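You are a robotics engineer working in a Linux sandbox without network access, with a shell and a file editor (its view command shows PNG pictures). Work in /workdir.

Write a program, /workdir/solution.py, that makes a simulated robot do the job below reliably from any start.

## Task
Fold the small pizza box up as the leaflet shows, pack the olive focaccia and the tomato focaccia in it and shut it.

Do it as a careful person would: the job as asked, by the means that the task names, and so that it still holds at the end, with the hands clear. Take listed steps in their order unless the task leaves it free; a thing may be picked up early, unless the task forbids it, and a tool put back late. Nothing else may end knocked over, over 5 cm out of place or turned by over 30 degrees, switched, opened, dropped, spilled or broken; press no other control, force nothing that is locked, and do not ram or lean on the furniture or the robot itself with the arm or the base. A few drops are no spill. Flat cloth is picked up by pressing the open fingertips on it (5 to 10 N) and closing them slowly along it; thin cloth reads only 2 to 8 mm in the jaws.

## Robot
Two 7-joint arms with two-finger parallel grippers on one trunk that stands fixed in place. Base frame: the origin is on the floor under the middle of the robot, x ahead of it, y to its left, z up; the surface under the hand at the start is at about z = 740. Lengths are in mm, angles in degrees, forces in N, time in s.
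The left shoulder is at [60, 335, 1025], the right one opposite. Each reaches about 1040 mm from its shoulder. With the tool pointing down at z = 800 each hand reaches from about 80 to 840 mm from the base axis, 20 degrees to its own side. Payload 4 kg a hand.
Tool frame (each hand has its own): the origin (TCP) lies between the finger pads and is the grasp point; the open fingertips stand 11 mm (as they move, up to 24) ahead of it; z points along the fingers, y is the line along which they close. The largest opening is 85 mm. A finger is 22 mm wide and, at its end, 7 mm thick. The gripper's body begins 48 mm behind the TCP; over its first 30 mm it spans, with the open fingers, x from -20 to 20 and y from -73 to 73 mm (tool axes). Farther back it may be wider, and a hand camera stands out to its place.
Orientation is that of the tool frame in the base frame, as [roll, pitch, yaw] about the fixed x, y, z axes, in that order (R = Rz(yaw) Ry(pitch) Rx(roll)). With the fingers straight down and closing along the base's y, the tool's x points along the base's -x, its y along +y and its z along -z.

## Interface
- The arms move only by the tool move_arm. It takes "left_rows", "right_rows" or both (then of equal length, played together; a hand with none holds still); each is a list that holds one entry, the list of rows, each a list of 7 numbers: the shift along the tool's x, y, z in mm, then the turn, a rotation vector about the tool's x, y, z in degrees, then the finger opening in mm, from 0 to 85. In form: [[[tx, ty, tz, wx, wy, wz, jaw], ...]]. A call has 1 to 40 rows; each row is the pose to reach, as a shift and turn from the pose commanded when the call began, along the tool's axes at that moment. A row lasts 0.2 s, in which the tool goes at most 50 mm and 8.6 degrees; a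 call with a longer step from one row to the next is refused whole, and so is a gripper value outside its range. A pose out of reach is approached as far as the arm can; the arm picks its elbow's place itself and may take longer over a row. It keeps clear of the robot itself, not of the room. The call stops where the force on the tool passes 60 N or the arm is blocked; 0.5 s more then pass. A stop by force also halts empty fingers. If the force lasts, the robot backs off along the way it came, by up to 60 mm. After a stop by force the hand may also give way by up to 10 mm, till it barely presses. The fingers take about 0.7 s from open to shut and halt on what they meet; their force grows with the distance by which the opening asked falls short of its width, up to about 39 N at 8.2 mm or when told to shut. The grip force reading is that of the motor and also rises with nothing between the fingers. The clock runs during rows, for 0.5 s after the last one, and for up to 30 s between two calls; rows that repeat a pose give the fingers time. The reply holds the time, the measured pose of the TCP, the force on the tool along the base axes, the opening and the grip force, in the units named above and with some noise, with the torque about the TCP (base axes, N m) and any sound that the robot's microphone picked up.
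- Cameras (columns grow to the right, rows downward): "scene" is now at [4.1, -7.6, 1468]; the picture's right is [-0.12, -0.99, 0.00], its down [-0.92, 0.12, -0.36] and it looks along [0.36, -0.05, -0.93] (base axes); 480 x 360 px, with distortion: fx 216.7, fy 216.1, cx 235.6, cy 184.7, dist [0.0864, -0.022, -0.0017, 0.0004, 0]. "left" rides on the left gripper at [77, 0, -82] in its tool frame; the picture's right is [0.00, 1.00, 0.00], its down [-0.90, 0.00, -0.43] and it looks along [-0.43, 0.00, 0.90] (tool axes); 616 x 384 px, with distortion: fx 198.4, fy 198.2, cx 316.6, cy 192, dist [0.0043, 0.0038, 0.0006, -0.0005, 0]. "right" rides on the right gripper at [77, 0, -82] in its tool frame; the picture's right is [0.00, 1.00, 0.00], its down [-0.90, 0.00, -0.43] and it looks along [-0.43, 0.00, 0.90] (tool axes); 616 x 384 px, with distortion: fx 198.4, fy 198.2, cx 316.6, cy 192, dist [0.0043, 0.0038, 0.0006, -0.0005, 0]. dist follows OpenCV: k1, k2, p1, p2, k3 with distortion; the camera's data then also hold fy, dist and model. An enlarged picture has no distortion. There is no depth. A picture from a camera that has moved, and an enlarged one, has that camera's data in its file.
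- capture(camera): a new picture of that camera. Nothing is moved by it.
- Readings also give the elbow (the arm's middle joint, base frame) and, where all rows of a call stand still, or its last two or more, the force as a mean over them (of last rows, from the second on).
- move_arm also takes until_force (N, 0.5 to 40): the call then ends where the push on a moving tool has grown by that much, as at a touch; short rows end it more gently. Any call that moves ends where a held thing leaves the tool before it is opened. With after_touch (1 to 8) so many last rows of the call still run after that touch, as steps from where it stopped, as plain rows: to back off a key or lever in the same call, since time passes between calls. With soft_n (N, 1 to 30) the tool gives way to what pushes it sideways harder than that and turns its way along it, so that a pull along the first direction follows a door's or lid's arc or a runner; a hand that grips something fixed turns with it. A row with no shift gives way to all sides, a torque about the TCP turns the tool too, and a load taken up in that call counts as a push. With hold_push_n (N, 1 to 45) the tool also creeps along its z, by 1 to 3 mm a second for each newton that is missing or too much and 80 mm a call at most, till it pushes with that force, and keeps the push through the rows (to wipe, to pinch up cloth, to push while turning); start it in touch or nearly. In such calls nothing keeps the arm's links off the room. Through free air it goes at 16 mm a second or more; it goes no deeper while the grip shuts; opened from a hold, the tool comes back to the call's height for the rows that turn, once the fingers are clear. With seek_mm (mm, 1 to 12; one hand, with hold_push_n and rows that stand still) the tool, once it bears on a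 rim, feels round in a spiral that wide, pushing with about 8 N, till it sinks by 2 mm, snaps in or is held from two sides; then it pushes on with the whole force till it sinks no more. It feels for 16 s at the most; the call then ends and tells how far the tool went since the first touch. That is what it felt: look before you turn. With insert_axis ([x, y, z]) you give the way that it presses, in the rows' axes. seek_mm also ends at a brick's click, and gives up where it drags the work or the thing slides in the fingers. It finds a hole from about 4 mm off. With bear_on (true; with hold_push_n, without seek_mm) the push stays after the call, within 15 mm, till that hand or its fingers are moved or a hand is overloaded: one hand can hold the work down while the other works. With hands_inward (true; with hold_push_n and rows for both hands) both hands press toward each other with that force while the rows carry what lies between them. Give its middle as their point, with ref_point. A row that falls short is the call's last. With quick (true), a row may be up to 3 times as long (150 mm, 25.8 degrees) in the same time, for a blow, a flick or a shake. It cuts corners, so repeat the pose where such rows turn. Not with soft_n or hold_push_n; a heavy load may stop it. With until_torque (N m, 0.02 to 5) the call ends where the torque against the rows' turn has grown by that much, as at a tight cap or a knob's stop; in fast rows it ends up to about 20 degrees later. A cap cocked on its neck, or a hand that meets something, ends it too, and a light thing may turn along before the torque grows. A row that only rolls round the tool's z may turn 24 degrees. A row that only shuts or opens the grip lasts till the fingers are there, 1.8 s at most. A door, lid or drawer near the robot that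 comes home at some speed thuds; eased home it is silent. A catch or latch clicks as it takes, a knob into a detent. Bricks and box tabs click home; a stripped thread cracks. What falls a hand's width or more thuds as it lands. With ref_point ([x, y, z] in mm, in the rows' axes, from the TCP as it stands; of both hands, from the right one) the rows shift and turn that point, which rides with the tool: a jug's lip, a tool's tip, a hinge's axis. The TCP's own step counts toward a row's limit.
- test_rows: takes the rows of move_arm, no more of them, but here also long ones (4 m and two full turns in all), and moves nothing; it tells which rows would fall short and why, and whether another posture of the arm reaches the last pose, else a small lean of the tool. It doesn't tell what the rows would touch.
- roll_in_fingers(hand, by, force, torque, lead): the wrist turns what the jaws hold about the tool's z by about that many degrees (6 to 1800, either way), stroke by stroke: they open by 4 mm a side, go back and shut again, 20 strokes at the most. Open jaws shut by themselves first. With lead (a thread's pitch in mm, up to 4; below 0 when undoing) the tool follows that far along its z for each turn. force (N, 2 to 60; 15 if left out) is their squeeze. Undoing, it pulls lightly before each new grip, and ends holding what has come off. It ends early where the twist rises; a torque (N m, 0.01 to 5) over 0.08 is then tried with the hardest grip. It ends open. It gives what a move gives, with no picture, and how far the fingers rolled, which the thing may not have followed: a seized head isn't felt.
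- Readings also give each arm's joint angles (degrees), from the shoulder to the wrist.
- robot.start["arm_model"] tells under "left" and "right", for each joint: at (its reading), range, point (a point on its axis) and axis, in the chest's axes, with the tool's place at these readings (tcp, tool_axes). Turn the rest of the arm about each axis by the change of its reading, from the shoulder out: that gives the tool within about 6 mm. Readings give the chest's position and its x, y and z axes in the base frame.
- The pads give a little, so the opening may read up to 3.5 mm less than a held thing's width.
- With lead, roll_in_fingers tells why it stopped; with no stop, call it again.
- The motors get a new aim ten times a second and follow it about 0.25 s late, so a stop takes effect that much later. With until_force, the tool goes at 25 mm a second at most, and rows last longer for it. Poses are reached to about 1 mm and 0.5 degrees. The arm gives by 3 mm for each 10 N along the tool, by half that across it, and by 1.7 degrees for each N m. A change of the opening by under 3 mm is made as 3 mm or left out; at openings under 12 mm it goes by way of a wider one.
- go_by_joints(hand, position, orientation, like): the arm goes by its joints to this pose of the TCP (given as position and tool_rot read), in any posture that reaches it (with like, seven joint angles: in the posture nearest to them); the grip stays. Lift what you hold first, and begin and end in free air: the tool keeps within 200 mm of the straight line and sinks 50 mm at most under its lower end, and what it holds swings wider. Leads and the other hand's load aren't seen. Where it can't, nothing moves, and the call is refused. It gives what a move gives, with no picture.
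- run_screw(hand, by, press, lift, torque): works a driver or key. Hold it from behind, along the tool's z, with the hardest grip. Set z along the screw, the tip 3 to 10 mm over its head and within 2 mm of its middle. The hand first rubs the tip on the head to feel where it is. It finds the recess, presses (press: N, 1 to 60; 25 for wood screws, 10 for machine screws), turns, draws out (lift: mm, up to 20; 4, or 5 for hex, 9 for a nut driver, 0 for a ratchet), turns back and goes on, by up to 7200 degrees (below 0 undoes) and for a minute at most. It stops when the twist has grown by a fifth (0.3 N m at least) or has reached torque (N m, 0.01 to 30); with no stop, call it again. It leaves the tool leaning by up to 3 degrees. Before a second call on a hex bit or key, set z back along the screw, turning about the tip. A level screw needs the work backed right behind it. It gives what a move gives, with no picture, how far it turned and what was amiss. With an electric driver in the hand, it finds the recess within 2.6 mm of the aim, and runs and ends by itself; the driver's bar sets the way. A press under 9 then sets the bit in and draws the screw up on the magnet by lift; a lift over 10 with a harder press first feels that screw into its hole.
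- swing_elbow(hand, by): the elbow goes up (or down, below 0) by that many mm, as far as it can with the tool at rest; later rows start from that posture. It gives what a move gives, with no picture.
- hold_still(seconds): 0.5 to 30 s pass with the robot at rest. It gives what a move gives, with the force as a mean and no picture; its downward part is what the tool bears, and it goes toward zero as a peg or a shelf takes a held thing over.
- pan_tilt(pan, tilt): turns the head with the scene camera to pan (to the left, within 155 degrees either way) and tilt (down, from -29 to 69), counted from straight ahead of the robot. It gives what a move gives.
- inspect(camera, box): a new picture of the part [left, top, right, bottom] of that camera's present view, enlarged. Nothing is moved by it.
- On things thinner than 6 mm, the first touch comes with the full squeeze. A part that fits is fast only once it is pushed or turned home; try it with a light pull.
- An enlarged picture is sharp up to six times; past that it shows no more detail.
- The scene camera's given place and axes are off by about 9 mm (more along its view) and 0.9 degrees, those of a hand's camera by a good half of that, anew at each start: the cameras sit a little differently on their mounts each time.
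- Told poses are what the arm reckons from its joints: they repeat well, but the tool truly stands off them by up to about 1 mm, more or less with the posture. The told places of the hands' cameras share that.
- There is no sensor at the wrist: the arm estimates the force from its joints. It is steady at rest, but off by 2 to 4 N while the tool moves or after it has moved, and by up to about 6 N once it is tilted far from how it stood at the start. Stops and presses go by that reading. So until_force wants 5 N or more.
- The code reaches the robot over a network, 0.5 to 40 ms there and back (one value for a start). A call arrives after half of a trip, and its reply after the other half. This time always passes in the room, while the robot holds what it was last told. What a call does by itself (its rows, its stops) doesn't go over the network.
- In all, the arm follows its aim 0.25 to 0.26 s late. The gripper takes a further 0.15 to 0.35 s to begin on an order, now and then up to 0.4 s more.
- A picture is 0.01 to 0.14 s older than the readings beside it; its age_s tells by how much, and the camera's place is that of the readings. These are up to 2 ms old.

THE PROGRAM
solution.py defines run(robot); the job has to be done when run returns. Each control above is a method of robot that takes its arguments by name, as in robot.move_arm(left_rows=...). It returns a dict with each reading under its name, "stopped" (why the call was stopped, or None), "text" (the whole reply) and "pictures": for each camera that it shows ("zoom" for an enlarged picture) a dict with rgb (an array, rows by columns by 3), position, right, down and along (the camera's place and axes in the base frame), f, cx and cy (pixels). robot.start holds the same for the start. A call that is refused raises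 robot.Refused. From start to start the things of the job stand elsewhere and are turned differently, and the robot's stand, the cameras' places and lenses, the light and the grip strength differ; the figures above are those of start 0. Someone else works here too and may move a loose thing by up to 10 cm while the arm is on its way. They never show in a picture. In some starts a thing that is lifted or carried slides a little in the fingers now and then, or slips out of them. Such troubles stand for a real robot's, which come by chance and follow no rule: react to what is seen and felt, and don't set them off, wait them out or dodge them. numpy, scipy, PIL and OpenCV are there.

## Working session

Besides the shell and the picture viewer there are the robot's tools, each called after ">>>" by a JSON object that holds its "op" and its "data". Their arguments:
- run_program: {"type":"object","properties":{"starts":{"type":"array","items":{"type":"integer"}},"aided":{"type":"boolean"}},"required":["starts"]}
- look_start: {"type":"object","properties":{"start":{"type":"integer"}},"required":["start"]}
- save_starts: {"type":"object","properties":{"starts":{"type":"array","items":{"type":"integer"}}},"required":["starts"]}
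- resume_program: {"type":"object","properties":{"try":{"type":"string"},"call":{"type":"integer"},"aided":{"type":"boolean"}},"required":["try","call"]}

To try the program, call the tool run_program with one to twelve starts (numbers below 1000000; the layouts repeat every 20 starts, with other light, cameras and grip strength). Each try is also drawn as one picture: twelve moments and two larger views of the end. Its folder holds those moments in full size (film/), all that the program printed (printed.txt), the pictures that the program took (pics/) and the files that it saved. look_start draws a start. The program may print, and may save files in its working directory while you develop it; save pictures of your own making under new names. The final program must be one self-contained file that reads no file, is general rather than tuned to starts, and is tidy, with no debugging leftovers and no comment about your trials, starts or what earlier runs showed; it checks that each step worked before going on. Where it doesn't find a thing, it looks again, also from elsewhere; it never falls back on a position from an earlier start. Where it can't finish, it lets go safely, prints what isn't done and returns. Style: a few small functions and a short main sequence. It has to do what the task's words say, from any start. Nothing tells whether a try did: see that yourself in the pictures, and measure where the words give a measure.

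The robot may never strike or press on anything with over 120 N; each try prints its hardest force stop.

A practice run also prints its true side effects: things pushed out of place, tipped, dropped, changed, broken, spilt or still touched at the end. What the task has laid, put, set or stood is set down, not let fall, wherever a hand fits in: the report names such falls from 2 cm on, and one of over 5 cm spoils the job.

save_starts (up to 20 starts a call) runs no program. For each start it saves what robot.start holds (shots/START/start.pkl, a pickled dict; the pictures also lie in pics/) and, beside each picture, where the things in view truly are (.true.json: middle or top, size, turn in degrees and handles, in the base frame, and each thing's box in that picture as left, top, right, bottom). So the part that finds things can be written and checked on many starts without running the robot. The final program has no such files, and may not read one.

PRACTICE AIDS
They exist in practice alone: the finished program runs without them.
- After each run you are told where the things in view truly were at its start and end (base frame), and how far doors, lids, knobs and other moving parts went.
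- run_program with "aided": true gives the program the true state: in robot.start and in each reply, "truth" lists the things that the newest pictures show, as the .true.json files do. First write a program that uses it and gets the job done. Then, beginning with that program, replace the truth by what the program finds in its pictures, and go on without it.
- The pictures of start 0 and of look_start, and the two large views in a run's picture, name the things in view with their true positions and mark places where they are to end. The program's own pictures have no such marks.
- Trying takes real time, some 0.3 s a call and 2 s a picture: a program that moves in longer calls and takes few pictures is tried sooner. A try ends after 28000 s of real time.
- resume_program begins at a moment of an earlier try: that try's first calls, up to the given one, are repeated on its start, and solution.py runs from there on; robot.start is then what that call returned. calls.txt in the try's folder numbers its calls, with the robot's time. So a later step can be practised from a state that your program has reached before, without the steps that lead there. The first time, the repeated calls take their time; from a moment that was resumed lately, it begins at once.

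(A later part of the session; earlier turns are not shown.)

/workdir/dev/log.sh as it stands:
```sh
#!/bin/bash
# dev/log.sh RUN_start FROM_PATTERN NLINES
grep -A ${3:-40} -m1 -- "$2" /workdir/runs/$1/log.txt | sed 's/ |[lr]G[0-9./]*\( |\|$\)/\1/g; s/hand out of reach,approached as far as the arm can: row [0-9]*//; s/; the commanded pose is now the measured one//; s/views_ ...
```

```bash
cd /workdir; for s in 13 16; do echo "--- $s"; dev/log.sh 045_start$s "## curl_front" 42 150 | grep -v "^PRINT" | sed 's/TEXT right  (row/(/; s/the arm would meet the other arm/MEET/'; done; grep -E "^(119|12[0-6]) " runs/043_start3/log.txt | sed 's/.*|rF/rF/' | cut -c1-60
```

```text
--- 13
102 ## curl_front ()
103 hold_down:623  E[4,44]
104 press:277 box=(515,82,741,-93) |lF[-1,2,16]
105 press:279  |lF[4,3,39]
106 curl_front:764  |lF[5,3,39] |rF[0,-4,7]
107 curl_front:764 box=(515,82,741,-94) |lF[5,3,39] |rF[-11,-4,5]
108 curl_front:764 IW=24 WT=20 |lF[6,2,39] |rF[-12,0,4]
109 curl_front:764 IW=7 WT=5 |lF[5,3,39] |rF[0,-2,3]
110 curl_front:764 FW=3 IW=53 WT=23 |lF[5,3,39] |rF[-5,-1,1]
111 curl_front:764 FW=4 IW=44 WT=17 |lF[5,3,39] |rF[-3,-2,4]
112 curl_front:764 FW=5 IW=58 WT=23 |lF[5,2,39] |rF[-16,-4,4]
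113 curl_front:764 FW=4 IW=56 box=(519,83,741,-94) WT=27 |lF[11,3,36] |rF[-27,-3,5]
114 curl_front:764 FW=8 IW=52 WT=28 |lF[11,3,36] |rF[-27,-2,3]
115 curl_front:764 FW=0 IW=28 box=(519,82,741,-94) WT=11 |lF[10,3,37]
116 look:604 box=(506,85,742,-94) TEXT stopped in row 3 (left hand): the held thing left the tool
117 look:604  E[25,65]
119 == look t=238 box=[505.5,84.2,-93.8] err=[0.9,-0.5,0.2] LFE=66/72 LBE=76/72 RBE=76/73 IW=40/28 share=0.95
120 hold_down:623  E[4,43]
121 press:277 box=(506,85,741,-94) |lF[-3,3,17]
122 press:279  |lF[4,3,39]
123 curl_front:764 IW=15 WT=0 |lF[4,3,39] |rF[-1,-5,6]
124 curl_front:764 IW=21 WT=7 |lF[4,3,39] |rF[-5,-2,8]
125 curl_front:764 FW=7 IW=36 WT=15 |lF[4,3,40]
126 curl_front:764 FW=0 IW=21 WT=4 |lF[4,3,40] |rF[-1,-2,5]
127 curl_front:764 FW=8 IW=50 WT=21 |lF[4,3,39] |rF[-3,-3,1]
128 curl_front:764 FW=3 IW=45 WT=18 |lF[4,4,40] |rG50.8/1
129 curl_front:764 FW=4 IW=57 WT=25 |lF[4,3,39] |rF[-15,-3,4]
130 curl_front:764 FW=0 IW=45 box=(510,85,741,-94) WT=83 |lF[10,4,37] |rF[-16,-1,6]
131 curl_front:764 IW=37 LFE=80 RFE=80 WT=103 |lF[10,4,37] |rF[-10,-1,4]
132 curl_front:764 IW=30 LFE=72 RFE=73 WT=50 |lF[9,4,38] |rF[-2,-3,-2]
133 look:604 box=(498,87,742,-94) TEXT stopped in row 3 (left hand): the held thing left the tool
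134 look:604  E[24,65]
136 == look t=268 box=[497.9,86.9,-94.2] err=[0.2,-0.1,-0.2] LFE=66/72 LBE=76/72 RFE=70/73 RBE=76/73 IW=78/30 share=0.98
136 ## fold_front ()
137 hold_down:623  E[4,38] |lF[0,3,2]
138 press:277 box=(498,87,741,-94) |lF[-3,3,17]
139 press:279  |lF[0,3,32]
140 raise_front:777  |lF[0,3,33]
141 raise_front:778 WT=54 |lF[0,3,32] |rF[-6,-3,1]
142 raise_front:780 FW=40 WT=57 |lF[0,2,32] |rF[-7,-5,2]
143 raise_front:780 FW=86 IW=26 LFE=105 LS=72 RFE=104 RS=73 WT=46 |lF[0,3,32] |rF[-6,-3,5]
144 lock_front:790 LFE=98 LS=75 RFE=97 RS=75 WT=42 E[4,30] |lF[0,3,32] |rF[0,-4,4]
145 lock_front:790 FW=85 IW=43 LFE=100 LS=78 RFE=99 RS=78 |lF[0,3,32] |rF[2,-4,11]
--- 16
108 ## curl_front ()
109 hold_down:623  E[54,25]
110 press:277 box=(435,305,741,-99) |lF[-2,-1,21]
111 press:279  |lF[10,-3,38]
112 curl_front:764  |lF[9,-3,39] |rF[0,-2,5]
113 curl_front:764  |lF[9,-3,39] |rF[-10,1,4]
114 curl_front:764 IW=15 WT=25 |lF[10,-3,38] |rF[-8,1,3]
115 curl_front:764 IW=1 WT=8 |lF[9,-3,39]
116 curl_front:764 FW=6 IW=14 box=(434,305,741,-99) WT=55 |lF[9,-3,39] |rF[-4,2,2]
117 curl_front:764 FW=4 IW=10 WT=48 |lF[9,-3,39] |rF[-4,-1,3]
118 curl_front:764 FW=1 WT=73 |lF[9,-3,39] |rF[-9,1,4]
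119 curl_front:764 FW=0 IW=5 LFE=76 RFE=76 WT=124 |lF[9,-3,39] |rF[-14,2,3]
120 curl_front:764 LFE=82 RFE=82 WT=132 |lF[9,-3,39] |rF[-9,2,2]
121 curl_front:764 IW=3 LFE=72 RFE=73 WT=66 |lF[8,-3,39]
122 look:604 box=(430,305,742,-99) |lF[1,-1,-3] TEXT stopped in row 3 (left hand): the held thing left the tool
123 look:604  E[94,33]
125 == look t=248 box=[429.8,306.5,-98.9] err=[-1.4,-0.5,0.1] LFE=68/72 IW=72/3 share=0.92
125 ## fold_front ()
126 hold_down:623  E[59,18]
127 press:277 box=(430,305,741,-99) |lF[-1,0,20]
128 press:279  |lF[3,-2,33]
129 raise_front:777  |lF[3,-2,33] |rF[0,2,4]
130 raise_front:778 IW=4 WT=80 |lF[3,-2,33] |rF[-1,1,4]
131 raise_front:780 FW=38 IW=3 WT=73 |lF[3,-2,33] |rF[-7,-1,2]
132 raise_front:780 FW=84 IW=2 LFE=100 LS=72 RFE=98 RS=74 WT=58 |lF[3,-2,33] |rF[-4,1,2]
133 lock_front:790 FW=74 IW=4 LFE=90 LS=73 RFE=87 RS=76 WT=67 E[59,118] |lF[3,-2,33] |rG56.3/27
134 lock_front:790 FW=69 IW=9 LFE=95 LS=79 RFE=91 RS=81 WT=82 |lF[3,-2,33] |rF[2,4,2]
135 lock_front:790 FW=65 IW=10 LFE=96 LS=88 RFE=90 RS=89 WT=95 |lF[3,-2,33] |rF[1,-1,5]
136 lock_front:790 FW=66 IW=27 LS=90 RFE=93 RS=90 WT=85 |lF[3,-1,33] |rF[-2,-5,12]
137 lock_front:793 IW=25 LFE=90 RFE=88 WT=87 E[59,128] |lF[3,-2,33] |rF[-3,-4,17]
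138 lock_front:793 FW=65 LFE=89 |lF[3,-2,33] |rF[1,-1,15]
139 lock_front:793  |lF[3,-2,33] |rF[3,-1,14]
140 lock_front:793 FW=58 LFE=88 |lF[3,-2,33] |rF[-4,-3,13]
141 lock_front:793 FW=54 LFE=86 LS=88 RFE=86 RS=88 |lF[3,-1,32] |rF[-7,-7,13]
142 lock_front:793 FW=50 IW=24 LFE=84 LS=86 RFE=84 RS=86 |lF[3,-2,33] |rF[-8,-3,10]
143 lock_front:793 FW=54 LFE=90 RFE=90 |lF[3,-2,32] |rF[-5,-3,12]
144 lock_front:793 FW=49 IW=12 LFE=77 LS=78 RBE=75 RFE=79 RS=81 box=(442,305,741,-99) WT=66 |lF[2,-1,4] |rF[-2,0,4] |rG33.9/9 TEXT stopped in row 4 (r
145 lock_front:793 FW=67 IW=5 LFE=82 LS=74 RFE=83 RS=78 box=(445,305,741,-99) WT=28 |lF[7,-2,36] |rF[-5,-5,22]
146 lock_front:794 FW=49 IW=9 LFE=72 LS=72 RFE=75 RS=76 box=(444,305,741,-99) WT=56 |lF[6,-2,37]
147 seat_front:799 FW=35 IW=7 RFE=73 RS=75 WT=81 |lF[6,-2,36] |rF[-6,-7,6]
148 seat_front:800 FW=5 IW=10 LFE=77 RFE=77 RS=76 WT=116 |lF[6,-2,37] |rF[-11,-5,5]
149 seat_front:801 FW=31 LFE=72 RFE=73 WT=86 |lF[6,-2,37] |rF[-4,-3,2]
150 look:604 BW=1 FW=24 IW=7 LBE=72 L=1 RFE=72 box=(478,300,763,-99,5) WT=53 |lF[1,-2,-3] |rG2.9/22 TEXT stopped in row 3 (left hand): the held thing 
rF[0,-11,51] |rG13.2/11
rF[1,0,5] TEXT stopped in row 2 (right hand): the held thing
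rF[16,1,26] |rG8.4/2
rF[18,2,14]
rF[19,2,10]
rF[18,3,10]
rF[16,0,13]
126 lock_front:786 FW=50 IW=72 LFE=80 LS=80 RFE=80 RS=81 WT=
```

```bash
cd /workdir; for s in 13 3 16 7; do echo "--- $s"; grep -oE "^[0-9]+ [a-z_]+:|E\[[-0-9,]*\]|## [a-z_]*" runs/045_start$s/log.txt | awk '/^[0-9]/{n=$0} /^E/{split(n,a," "); printf "%s%s ", substr(a[2],1,1), substr($0,2)} /^##/{printf "#%s ", substr($2,1,9)}' | cut -c1-900; echo; done; dev/log.sh 045_start13 "^145 " 6 150
```

```text
--- 13
u[25,28] v[-11,30] v[21,62] d[13,67] d[21,50] v[19,68] d[11,71] d[20,55] v[19,74] d[20,60] v[18,82] d[20,72] v[23,86] d[17,76] v[24,86] #fold_side h[5,46] h[3,38] c[15,37] c[2,37] v[20,81] #fold_side h[-1,58] v[19,81] #fold_ears h[-3,45] p[-6,37] v[21,81] #fold_ears h[2,37] h[1,23] v[20,58] v[26,67] #curl_fron h[4,44] v[25,65] h[4,43] v[24,65] #fold_fron h[4,38] l[4,30] l[4,43] l[4,24] v[24,36] h[4,13] l[4,21] v[25,32] h[4,9] l[4,21] l[4,29] v[24,38] h[4,14] l[4,22] l[4,0] v[30,6] 

--- 3
u[26,8] u[26,26] v[-12,30] v[14,61] d[17,50] v[14,63] d[15,55] v[14,65] d[15,55] v[12,65] d[14,57] v[13,67] d[15,57] v[13,69] d[14,61] v[12,69] v[16,77] #fold_side h[2,37] p[1,29] c[14,30] c[0,29] v[12,69] #fold_side h[-2,49] v[11,70] #fold_ears h[-2,35] f[-10,29] v[17,68] #fold_ears h[2,27] h[3,15] v[18,47] #curl_fron h[4,39] v[21,52] #fold_fron h[3,33] r[3,25] l[3,37] l[3,3] l[3,-17] v[20,-6] c[21,-15] v[18,-6] #fold_wing h[5,-34] c[13,-36] c[2,-36] v[17,-9] #fold_wing h[-2,-28] v[15,-7] #fold_flap h[-10,-32] c[-18,-34] v[14,-8] #raise_bac h[4,-21] v[6,-3] h[-16,-34] r[1,-32] r[-13,-32] v[-2,2] #pack v[0,26] l[0,-2] v[0,21] #shut l[-25,53] l[-32,63] l[-27,-4] t[-27,5] t[-27,19] t[-24,-16] t[-13,-17] v[9,-17] 

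--- 16
u[25,2] u[25,25] v[27,36] v[72,66] d[61,59] v[71,63] d[57,59] d[60,51] v[69,61] d[57,56] v[68,61] d[56,56] v[67,61] d[55,55] v[67,62] d[54,56] v[66,61] #fold_side h[36,26] p[31,17] c[42,18] c[30,17] v[60,50] #fold_side h[21,33] v[61,54] #fold_ears h[18,20] v[59,50] v[69,56] #fold_ears h[28,16] h[23,3] v[60,29] v[70,35] #curl_fron h[54,25] v[94,33] #fold_fron h[59,18] l[59,118] l[59,128] v[99,116] v[58,84] h[73,85] l[72,77] v[101,103] v[65,80] h[74,80] v[92,75] 

--- 7
u[26,23] v[10,30] v[67,65] v[9,30] d[44,61] d[56,53] v[63,67] #fold_side h[29,30] c[21,26] c[36,26] c[24,25] v[56,60] #fold_side h[18,43] v[54,63] v[62,66] #fold_ears h[10,30] v[57,62] v[67,67] #fold_ears h[22,23] f[22,13] v[58,48] v[67,53] #curl_fron h[31,41] v[66,53] #fold_fron h[31,35] r[31,27] l[31,38] l[30,49] l[31,39] v[64,48] h[30,28] l[28,36] l[29,47] l[29,39] v[61,47] v[9,13] c[9,39] v[59,43] #fold_wing h[32,17] c[41,14] c[29,14] v[53,38] #fold_wing h[20,27] v[49,38] #fold_flap h[16,12] v[45,35] v[54,39] #raise_bac h[23,8] v[46,30] v[54,33] h[16,-9] h[12,-17] r[-3,-18] r[9,-18] v[34,25] #pack l[42,2] p[41,12] v[42,34] l[42,3] p[42,14] v[42,35] #shut l[8,45] l[7,4] t[7,17] v[33,11] v[44,11] 

145 lock_front:790 FW=85 IW=43 LFE=100 LS=78 RFE=99 RS=78 |lF[0,3,32] |rF[2,-4,11]
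146 lock_front:790 FW=80 IW=52 LFE=89 LS=88 RFE=89 RS=88 WT=65 E[4,43] |lF[0,3,32] |rF[2,-1,5]
147 lock_front:790 FW=86 IW=57 LS=89 RS=89 WT=77 E[4,24] |lF[0,1,3] |rG30.8/2 TEXT stopped in row 3 (right hand): the held thing left the tool
148 lock_front:790 IW=63 WT=78 |lF[-2,3,34] |rF[4,-2,4]
149 lock_front:793  |lF[-2,3,34] |rF[4,-2,4] |rG30.8/3 TEXT right  (row 1: the arm would meet the other arm; short by 5.0 mm and 6.0 degrees)
PRINT fold_front: right  (row 1: the arm would meet the other arm; short by 5.0 mm and 6.0 degrees)
150 let_go:269 IW=52 WT=80 |lF[-2,3,34] |rF[2,-2,4] TEXT right  (row 5: the arm would meet the other arm; short by 12.0 mm and 1.0 degrees)
```

```bash
cd /workdir; dev/log.sh 045_start7 "## fold_flap" 200 140 | sed 's/TEXT stopped in row . (\(left\|right\) hand): the held thing left.*/LEFT/'
```

```text
201 ## fold_flap ()
202 hold_down:623  E[16,12]
203 hold_down:623  |lF[3,-2,-2]
204 press:277 box=(387,210,742,-90) |rF[-1,-1,14]
205 press:279  |rF[-4,-3,29]
206 crease:718  |lF[2,-2,4] |rF[-4,-2,29]
207 crease:719 LF=2 box=(385,207,742,-89) |lF[17,-2,-1] |rF[-5,-4,29]
208 crease:720 LF=49 |lF[10,2,2] |rF[-5,-4,29]
209 crease:721 LF=21 |lF[1,-1,-3] |rF[-5,-4,29]
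210 crease:722 LF=105 |lF[7,1,1] |rF[-7,-5,30]
211 crease:728 LF=104 |rF[-6,-4,29]
212 look:604 LF=57 |lF[2,0,-3] LEFT
213 look:604  E[45,35] |lF[3,0,0]
214 look:604  E[54,39]
216 == look t=436 box=[385.1,205.6,-89.1] err=[1.4,0.0,-0.1] LBE=74/71 LF=54/57 share=0.96
216 ## raise_back ()
217 hold_down:623  E[23,8]
219 press:277 box=(385,207,741,-89) |rF[-3,-4,20]
220 press:279  |rF[-3,-3,17]
221 tuck_back_ear:827 LBE=170 |rF[-3,-3,17]
222 tuck_back_ear:828  |rF[-3,-3,17]
223 tuck_back_ear:829 LBE=94 |lF[1,-2,-3] |rF[-3,-2,17]
224 hold_down:623 box=(385,206,742,-89) |lF[3,0,-1]
225 press:277 box=(385,206,741,-89) |lF[2,-2,31]
226 press:279  |lF[1,-1,22]
227 tuck_back_ear:827 RBE=172 |lF[1,-1,22] |rF[1,3,-1]
228 tuck_back_ear:828  |lF[2,-1,22] |rF[0,3,0]
229 tuck_back_ear:829 RBE=95 |lF[2,-1,21]
230 look:604 box=(384,206,742,-89) E[46,30]
231 look:604  E[54,33] |lF[1,-1,-3]
233 == look t=475 box=[384.2,205.1,-89.0] err=[0.9,0.2,-0.0] LF=54/57 share=0.93
234 hold_down:623  E[16,-9]
235 hold_down:623  E[12,-17]
236 press:277 box=(389,207,741,-89) |rF[-3,2,11]
237 press:279 box=(390,207,741,-89) |rF[-4,-2,32]
238 raise_back:847 L=1 LF=88 |lF[14,-1,-1] |rF[-4,-3,32]
239 raise_back:849 BW=15 L=36 LF=50 |lF[6,0,-3] |rF[-4,-2,32]
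240 raise_back:849 BW=88 L=18 LF=17 box=(390,207,742,-89) E[-3,-18] |lF[5,5,-8] |rF[-4,-2,32]
241 raise_back:853 box=(390,207,741,-90) |lF[5,4,-7] |rF[-4,-3,32]
242 raise_back:854 BW=43 L=24 LF=41 box=(391,207,741,-90) E[9,-18] |lF[3,2,2] |rF[-4,-2,32]
243 raise_back:855 BW=42 LF=42 |rF[-3,-2,32]
244 look:604 BW=41 L=14 box=(390,204,741,-89) E[34,25]
247 == look t=510 box=[389.5,203.2,-89.2] err=[0.8,-0.5,-0.2] L=10/14 share=0.77
247 ## pack
248 foc []
249 foc [[503.7,-7.7,88.8],[505.4,-91.4,91.7]]
250 loose_focaccias:901  E[42,2]
251 foc [[511.2,-4.7,90.0],[511.1,-86.5,91.8]]
252 pick:912  E[41,12] |lF[3,0,-2]
253 foc [[513.2,-5.9,88.2],[515.7,-86.7,92.9]]
254 pick:922  |lF[3,0,-2]
255 pick:923 olive=(511,-6,758,-92) |lF[3,0,-2]
256 place:937 olive=(511,-6,787,-92) |lF[3,0,-2]
257 place:938 olive=(389,236,809,-90) |lF[3,0,-2]
258 foc []
259 place:944 olive=(390,236,810,-90) |lF[3,0,-2]
260 lay_down:928 olive=(390,236,763,-90) |lF[3,0,-2]
261 lay_down:929 olive=(390,236,753,-90) |lF[3,0,-2]
262 lay_down:930 olive=(390,236,752,-90) |lF[3,0,-2]
263 look:604  E[42,34]
265 == look t=535 box=[389.3,203.3,-89.1] err=[0.7,-0.7,-0.1] L=10/14 share=0.76
266 foc [[393.0,234.8,90.0]]
267 foc [[505.3,-91.3,91.8]]
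268 loose_focaccias:901  E[42,3]
269 foc [[511.3,-89.6,92.5]]
270 pick:912  E[42,14]
271 foc [[513.6,-90.2,91.8]]
273 pick:923 tomat=(512,-90,758,-88) |rG43.2/2 LEFT
274 pick:923  |rF[-1,0,3]
275 place:937 tomat=(512,-91,787,-88)
276 place:938 tomat=(391,170,810,-89)
277 foc []
279 lay_down:928 tomat=(390,170,764,-89)
280 lay_down:929 tomat=(391,170,752,-89)
281 lay_down:930 tomat=(391,169,752,-89)
282 look:604  E[42,35]
284 == look t=560 box=[389.4,203.3,-89.1] err=[0.7,-0.6,-0.1] L=10/14 share=0.76
285 foc [[393.9,234.8,90.0],[393.9,169.5,90.0]]
285 ## shut ()
286 lower_lid:990  E[8,45]
287 lower_lid:990  |rF[0,-3,-1]
288 press:277 olive=(390,237,753,-90) box=(389,204,741,-90) tomat=(391,170,752,-89) |rF[2,-4,16]
289 press:279 box=(389,204,742,-90) |rF[1,-3,20]
290 lower_lid:993  |rF[1,-3,20]
291 lower_lid:994 BW=80 L=23 |lF[4,1,-1] |rF[1,-3,20]
292 lower_lid:996 BW=88 L=27 |lF[4,2,-1] |rF[1,-3,20]
293 lower_lid:996 BW=91 L=34 tomat=(391,170,753,-89) |lF[3,1,1] |rF[1,-3,20]
294 lower_lid:996 L=45 |lF[3,-1,0] |rF[1,-3,20]
295 lower_lid:996 L=53 |lF[3,1,1] |rF[2,-3,20]
296 lower_lid:999 L=64 box=(389,205,742,-89) |lF[4,0,0] |rF[1,-3,20]
297 lower_lid:1001 olive=(389,236,752,-89) box=(389,204,741,-89) tomat=(390,169,752,-89) E[7,4]
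298 tuck_flap:1012  E[7,17]
299 tuck_flap:1013 BW=87 L=66 LF=106 |lF[5,0,5] |rF[-4,0,-2]
300 tuck_flap:1015 BW=89 L=70 LF=108 |lF[3,0,4] |rF[-3,0,-2]
301 tuck_flap:1015 BW=90 L=74 LF=109 |lF[5,0,4]
302 tuck_flap:1015 BW=89 L=79 LF=104 |lF[4,0,5] |rF[-3,0,-2]
303 tuck_flap:1015 BW=87 L=85 LF=92 RBE=94 tomat=(391,169,752,-89) |lF[6,0,4] |rF[-4,-1,-1]
304 tuck_flap:1015 BW=88 LBE=90 L=92 LF=88 olive=(386,236,752,-89) RBE=90 box=(385,204,741,-89) tomat=(388,169,752,-89)
305 tuck_flap:1016 LF=87 tomat=(387,169,752,-89) |lF[3,-2,-1]
306 tuck_flap:1017 LBE=89 |lF[3,-2,-2]
307 tuck_flap:1019 LS=90 L=95 LF=85 RS=90 |lF[3,-2,-1] |rF[1,-3,11]
308 tuck_flap:1020 RBE=89 |lF[4,-2,-1]
309 look:604  E[33,11]
310 look:604  E[44,11]
312 == look t=609 box=[388.0,203.4,-89.0] err=[0.7,3.0,0.0] LBE=95/89 RBE=95/89 LLW=90/99 RLW=90/99 L=90/95 share=0.72
```

```bash
cd /workdir
dev/log.sh 045_start3 "## raise_back" 75 120 | sed 's/TEXT stopped in row . (\(left\|right\) hand): the held thing left.*/LEFT/' | sed -n '14,62p'; ls runs/045_start7/pics | tail -22 | tr '\n' ' '
```

```text
242 look:604 box=(392,149,742,-89) E[6,-3]
245 == look t=490 box=[390.3,148.3,-88.6] err=[0.7,-1.7,0.4] LF=50/58 share=0.96
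246 hold_down:623  E[-16,-34]
248 press:277 box=(397,149,741,-89) |rF[-3,1,7]
249 press:279 box=(399,149,741,-89) |rF[-5,-3,36]
250 raise_back:847 L=1 LF=90 box=(398,149,741,-89) |lF[15,0,1] |rF[-6,-4,36]
251 raise_back:849 BW=14 L=38 LF=49 |rF[-6,-3,36]
252 raise_back:849 BW=84 L=22 LF=16 E[1,-32] |lF[2,3,-1] |rF[-6,-4,36]
253 raise_back:853 BW=86 L=21 box=(399,149,741,-89) |lF[2,3,-1] |rF[-5,-4,36]
254 raise_back:854 BW=43 L=23 LF=41 E[-13,-32] |lF[0,4,4] |rF[-5,-3,36]
255 raise_back:855 BW=40 LF=42 |rF[-5,-3,35]
256 look:604 L=15 box=(397,146,741,-89) LEFT
257 look:604  E[-2,2]
260 == look t=528 box=[395.0,145.4,-88.6] err=[0.5,-2.0,0.4] L=10/15 share=0.76
260 ## pack
261 foc []
262 foc [[337.9,-136.1,67.5],[364.3,-57.1,71.1]]
264 foc [[556.1,-316.1,180.0],[339.2,-132.0,66.0],[369.3,-54.8,70.1]]
265 loose_focaccias:901  |lF[-1,1,3]
266 foc [[340.5,-130.1,66.3],[370.4,-53.2,70.3]]
268 foc [[342.0,-132.0,66.8],[372.1,-55.4,69.8]]
270 pick:923 olive=(340,-132,758,67)
271 place:937 olive=(340,-132,786,67)
272 place:938 olive=(395,177,809,91)
273 foc []
274 place:944 olive=(395,178,809,91)
275 lay_down:928 olive=(395,178,763,91)
276 lay_down:929 olive=(396,178,752,91) |lF[0,0,3] |rF[0,2,3]
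277 lay_down:930  |lF[-1,0,3]
278 look:604  E[0,26]
280 == look t=556 box=[395.0,145.5,-88.6] err=[0.4,-2.0,0.4] L=10/15 share=0.78
281 foc [[396.2,175.2,91.4]]
282 foc [[364.1,-57.2,70.1]]
283 loose_focaccias:901  E[0,-2]
284 foc [[369.8,-53.3,70.8]]
286 foc [[373.3,-54.2,70.2]]
288 pick:923 tomat=(371,-54,758,70) LEFT
289 pick:923 tomat=(371,-53,760,70)
290 place:937 tomat=(371,-53,789,70)
291 place:938 tomat=(396,113,811,91)
292 foc []
294 lay_down:928 tomat=(396,112,765,91)
295 lay_down:929 tomat=(396,113,754,91)
296 lay_down:930 tomat=(396,112,752,91)
297 look:604  E[0,21]
299 == look t=580 box=[395.0,145.6,-88.6] err=[0.4,-2.0,0.4] L=10/15 share=0.75
300 foc [[396.1,176.3,91.5],[396.5,112.6,90.0]]
300 ## shut ()
301 lower_lid:990  E[-25,53]
306_right.json 306_right.png 307_right.json 307_right.png 308_scene.json 308_scene.png 310_right.json 310_right.png 312_right.json 312_right.png 318_right.json 318_right.png 324_left.json 324_left.png 325_right.json 325_right.png 326_right.json 326_right.png 354_left.json 354_left.png 355_right.json 355_right.png 
```

```bash
cd /workdir; ls; wc -l src/*
```

```text
__pycache__
dev
pics
runs
shots
solution.py
src
start0
  126 src/a_geom.py
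  154 src/b_arms.py
  201 src/c_vision.py
  100 src/d_plan.py
  110 src/e_job.py
  164 src/f_fold.py
  218 src/g_pack.py
 1073 total
```

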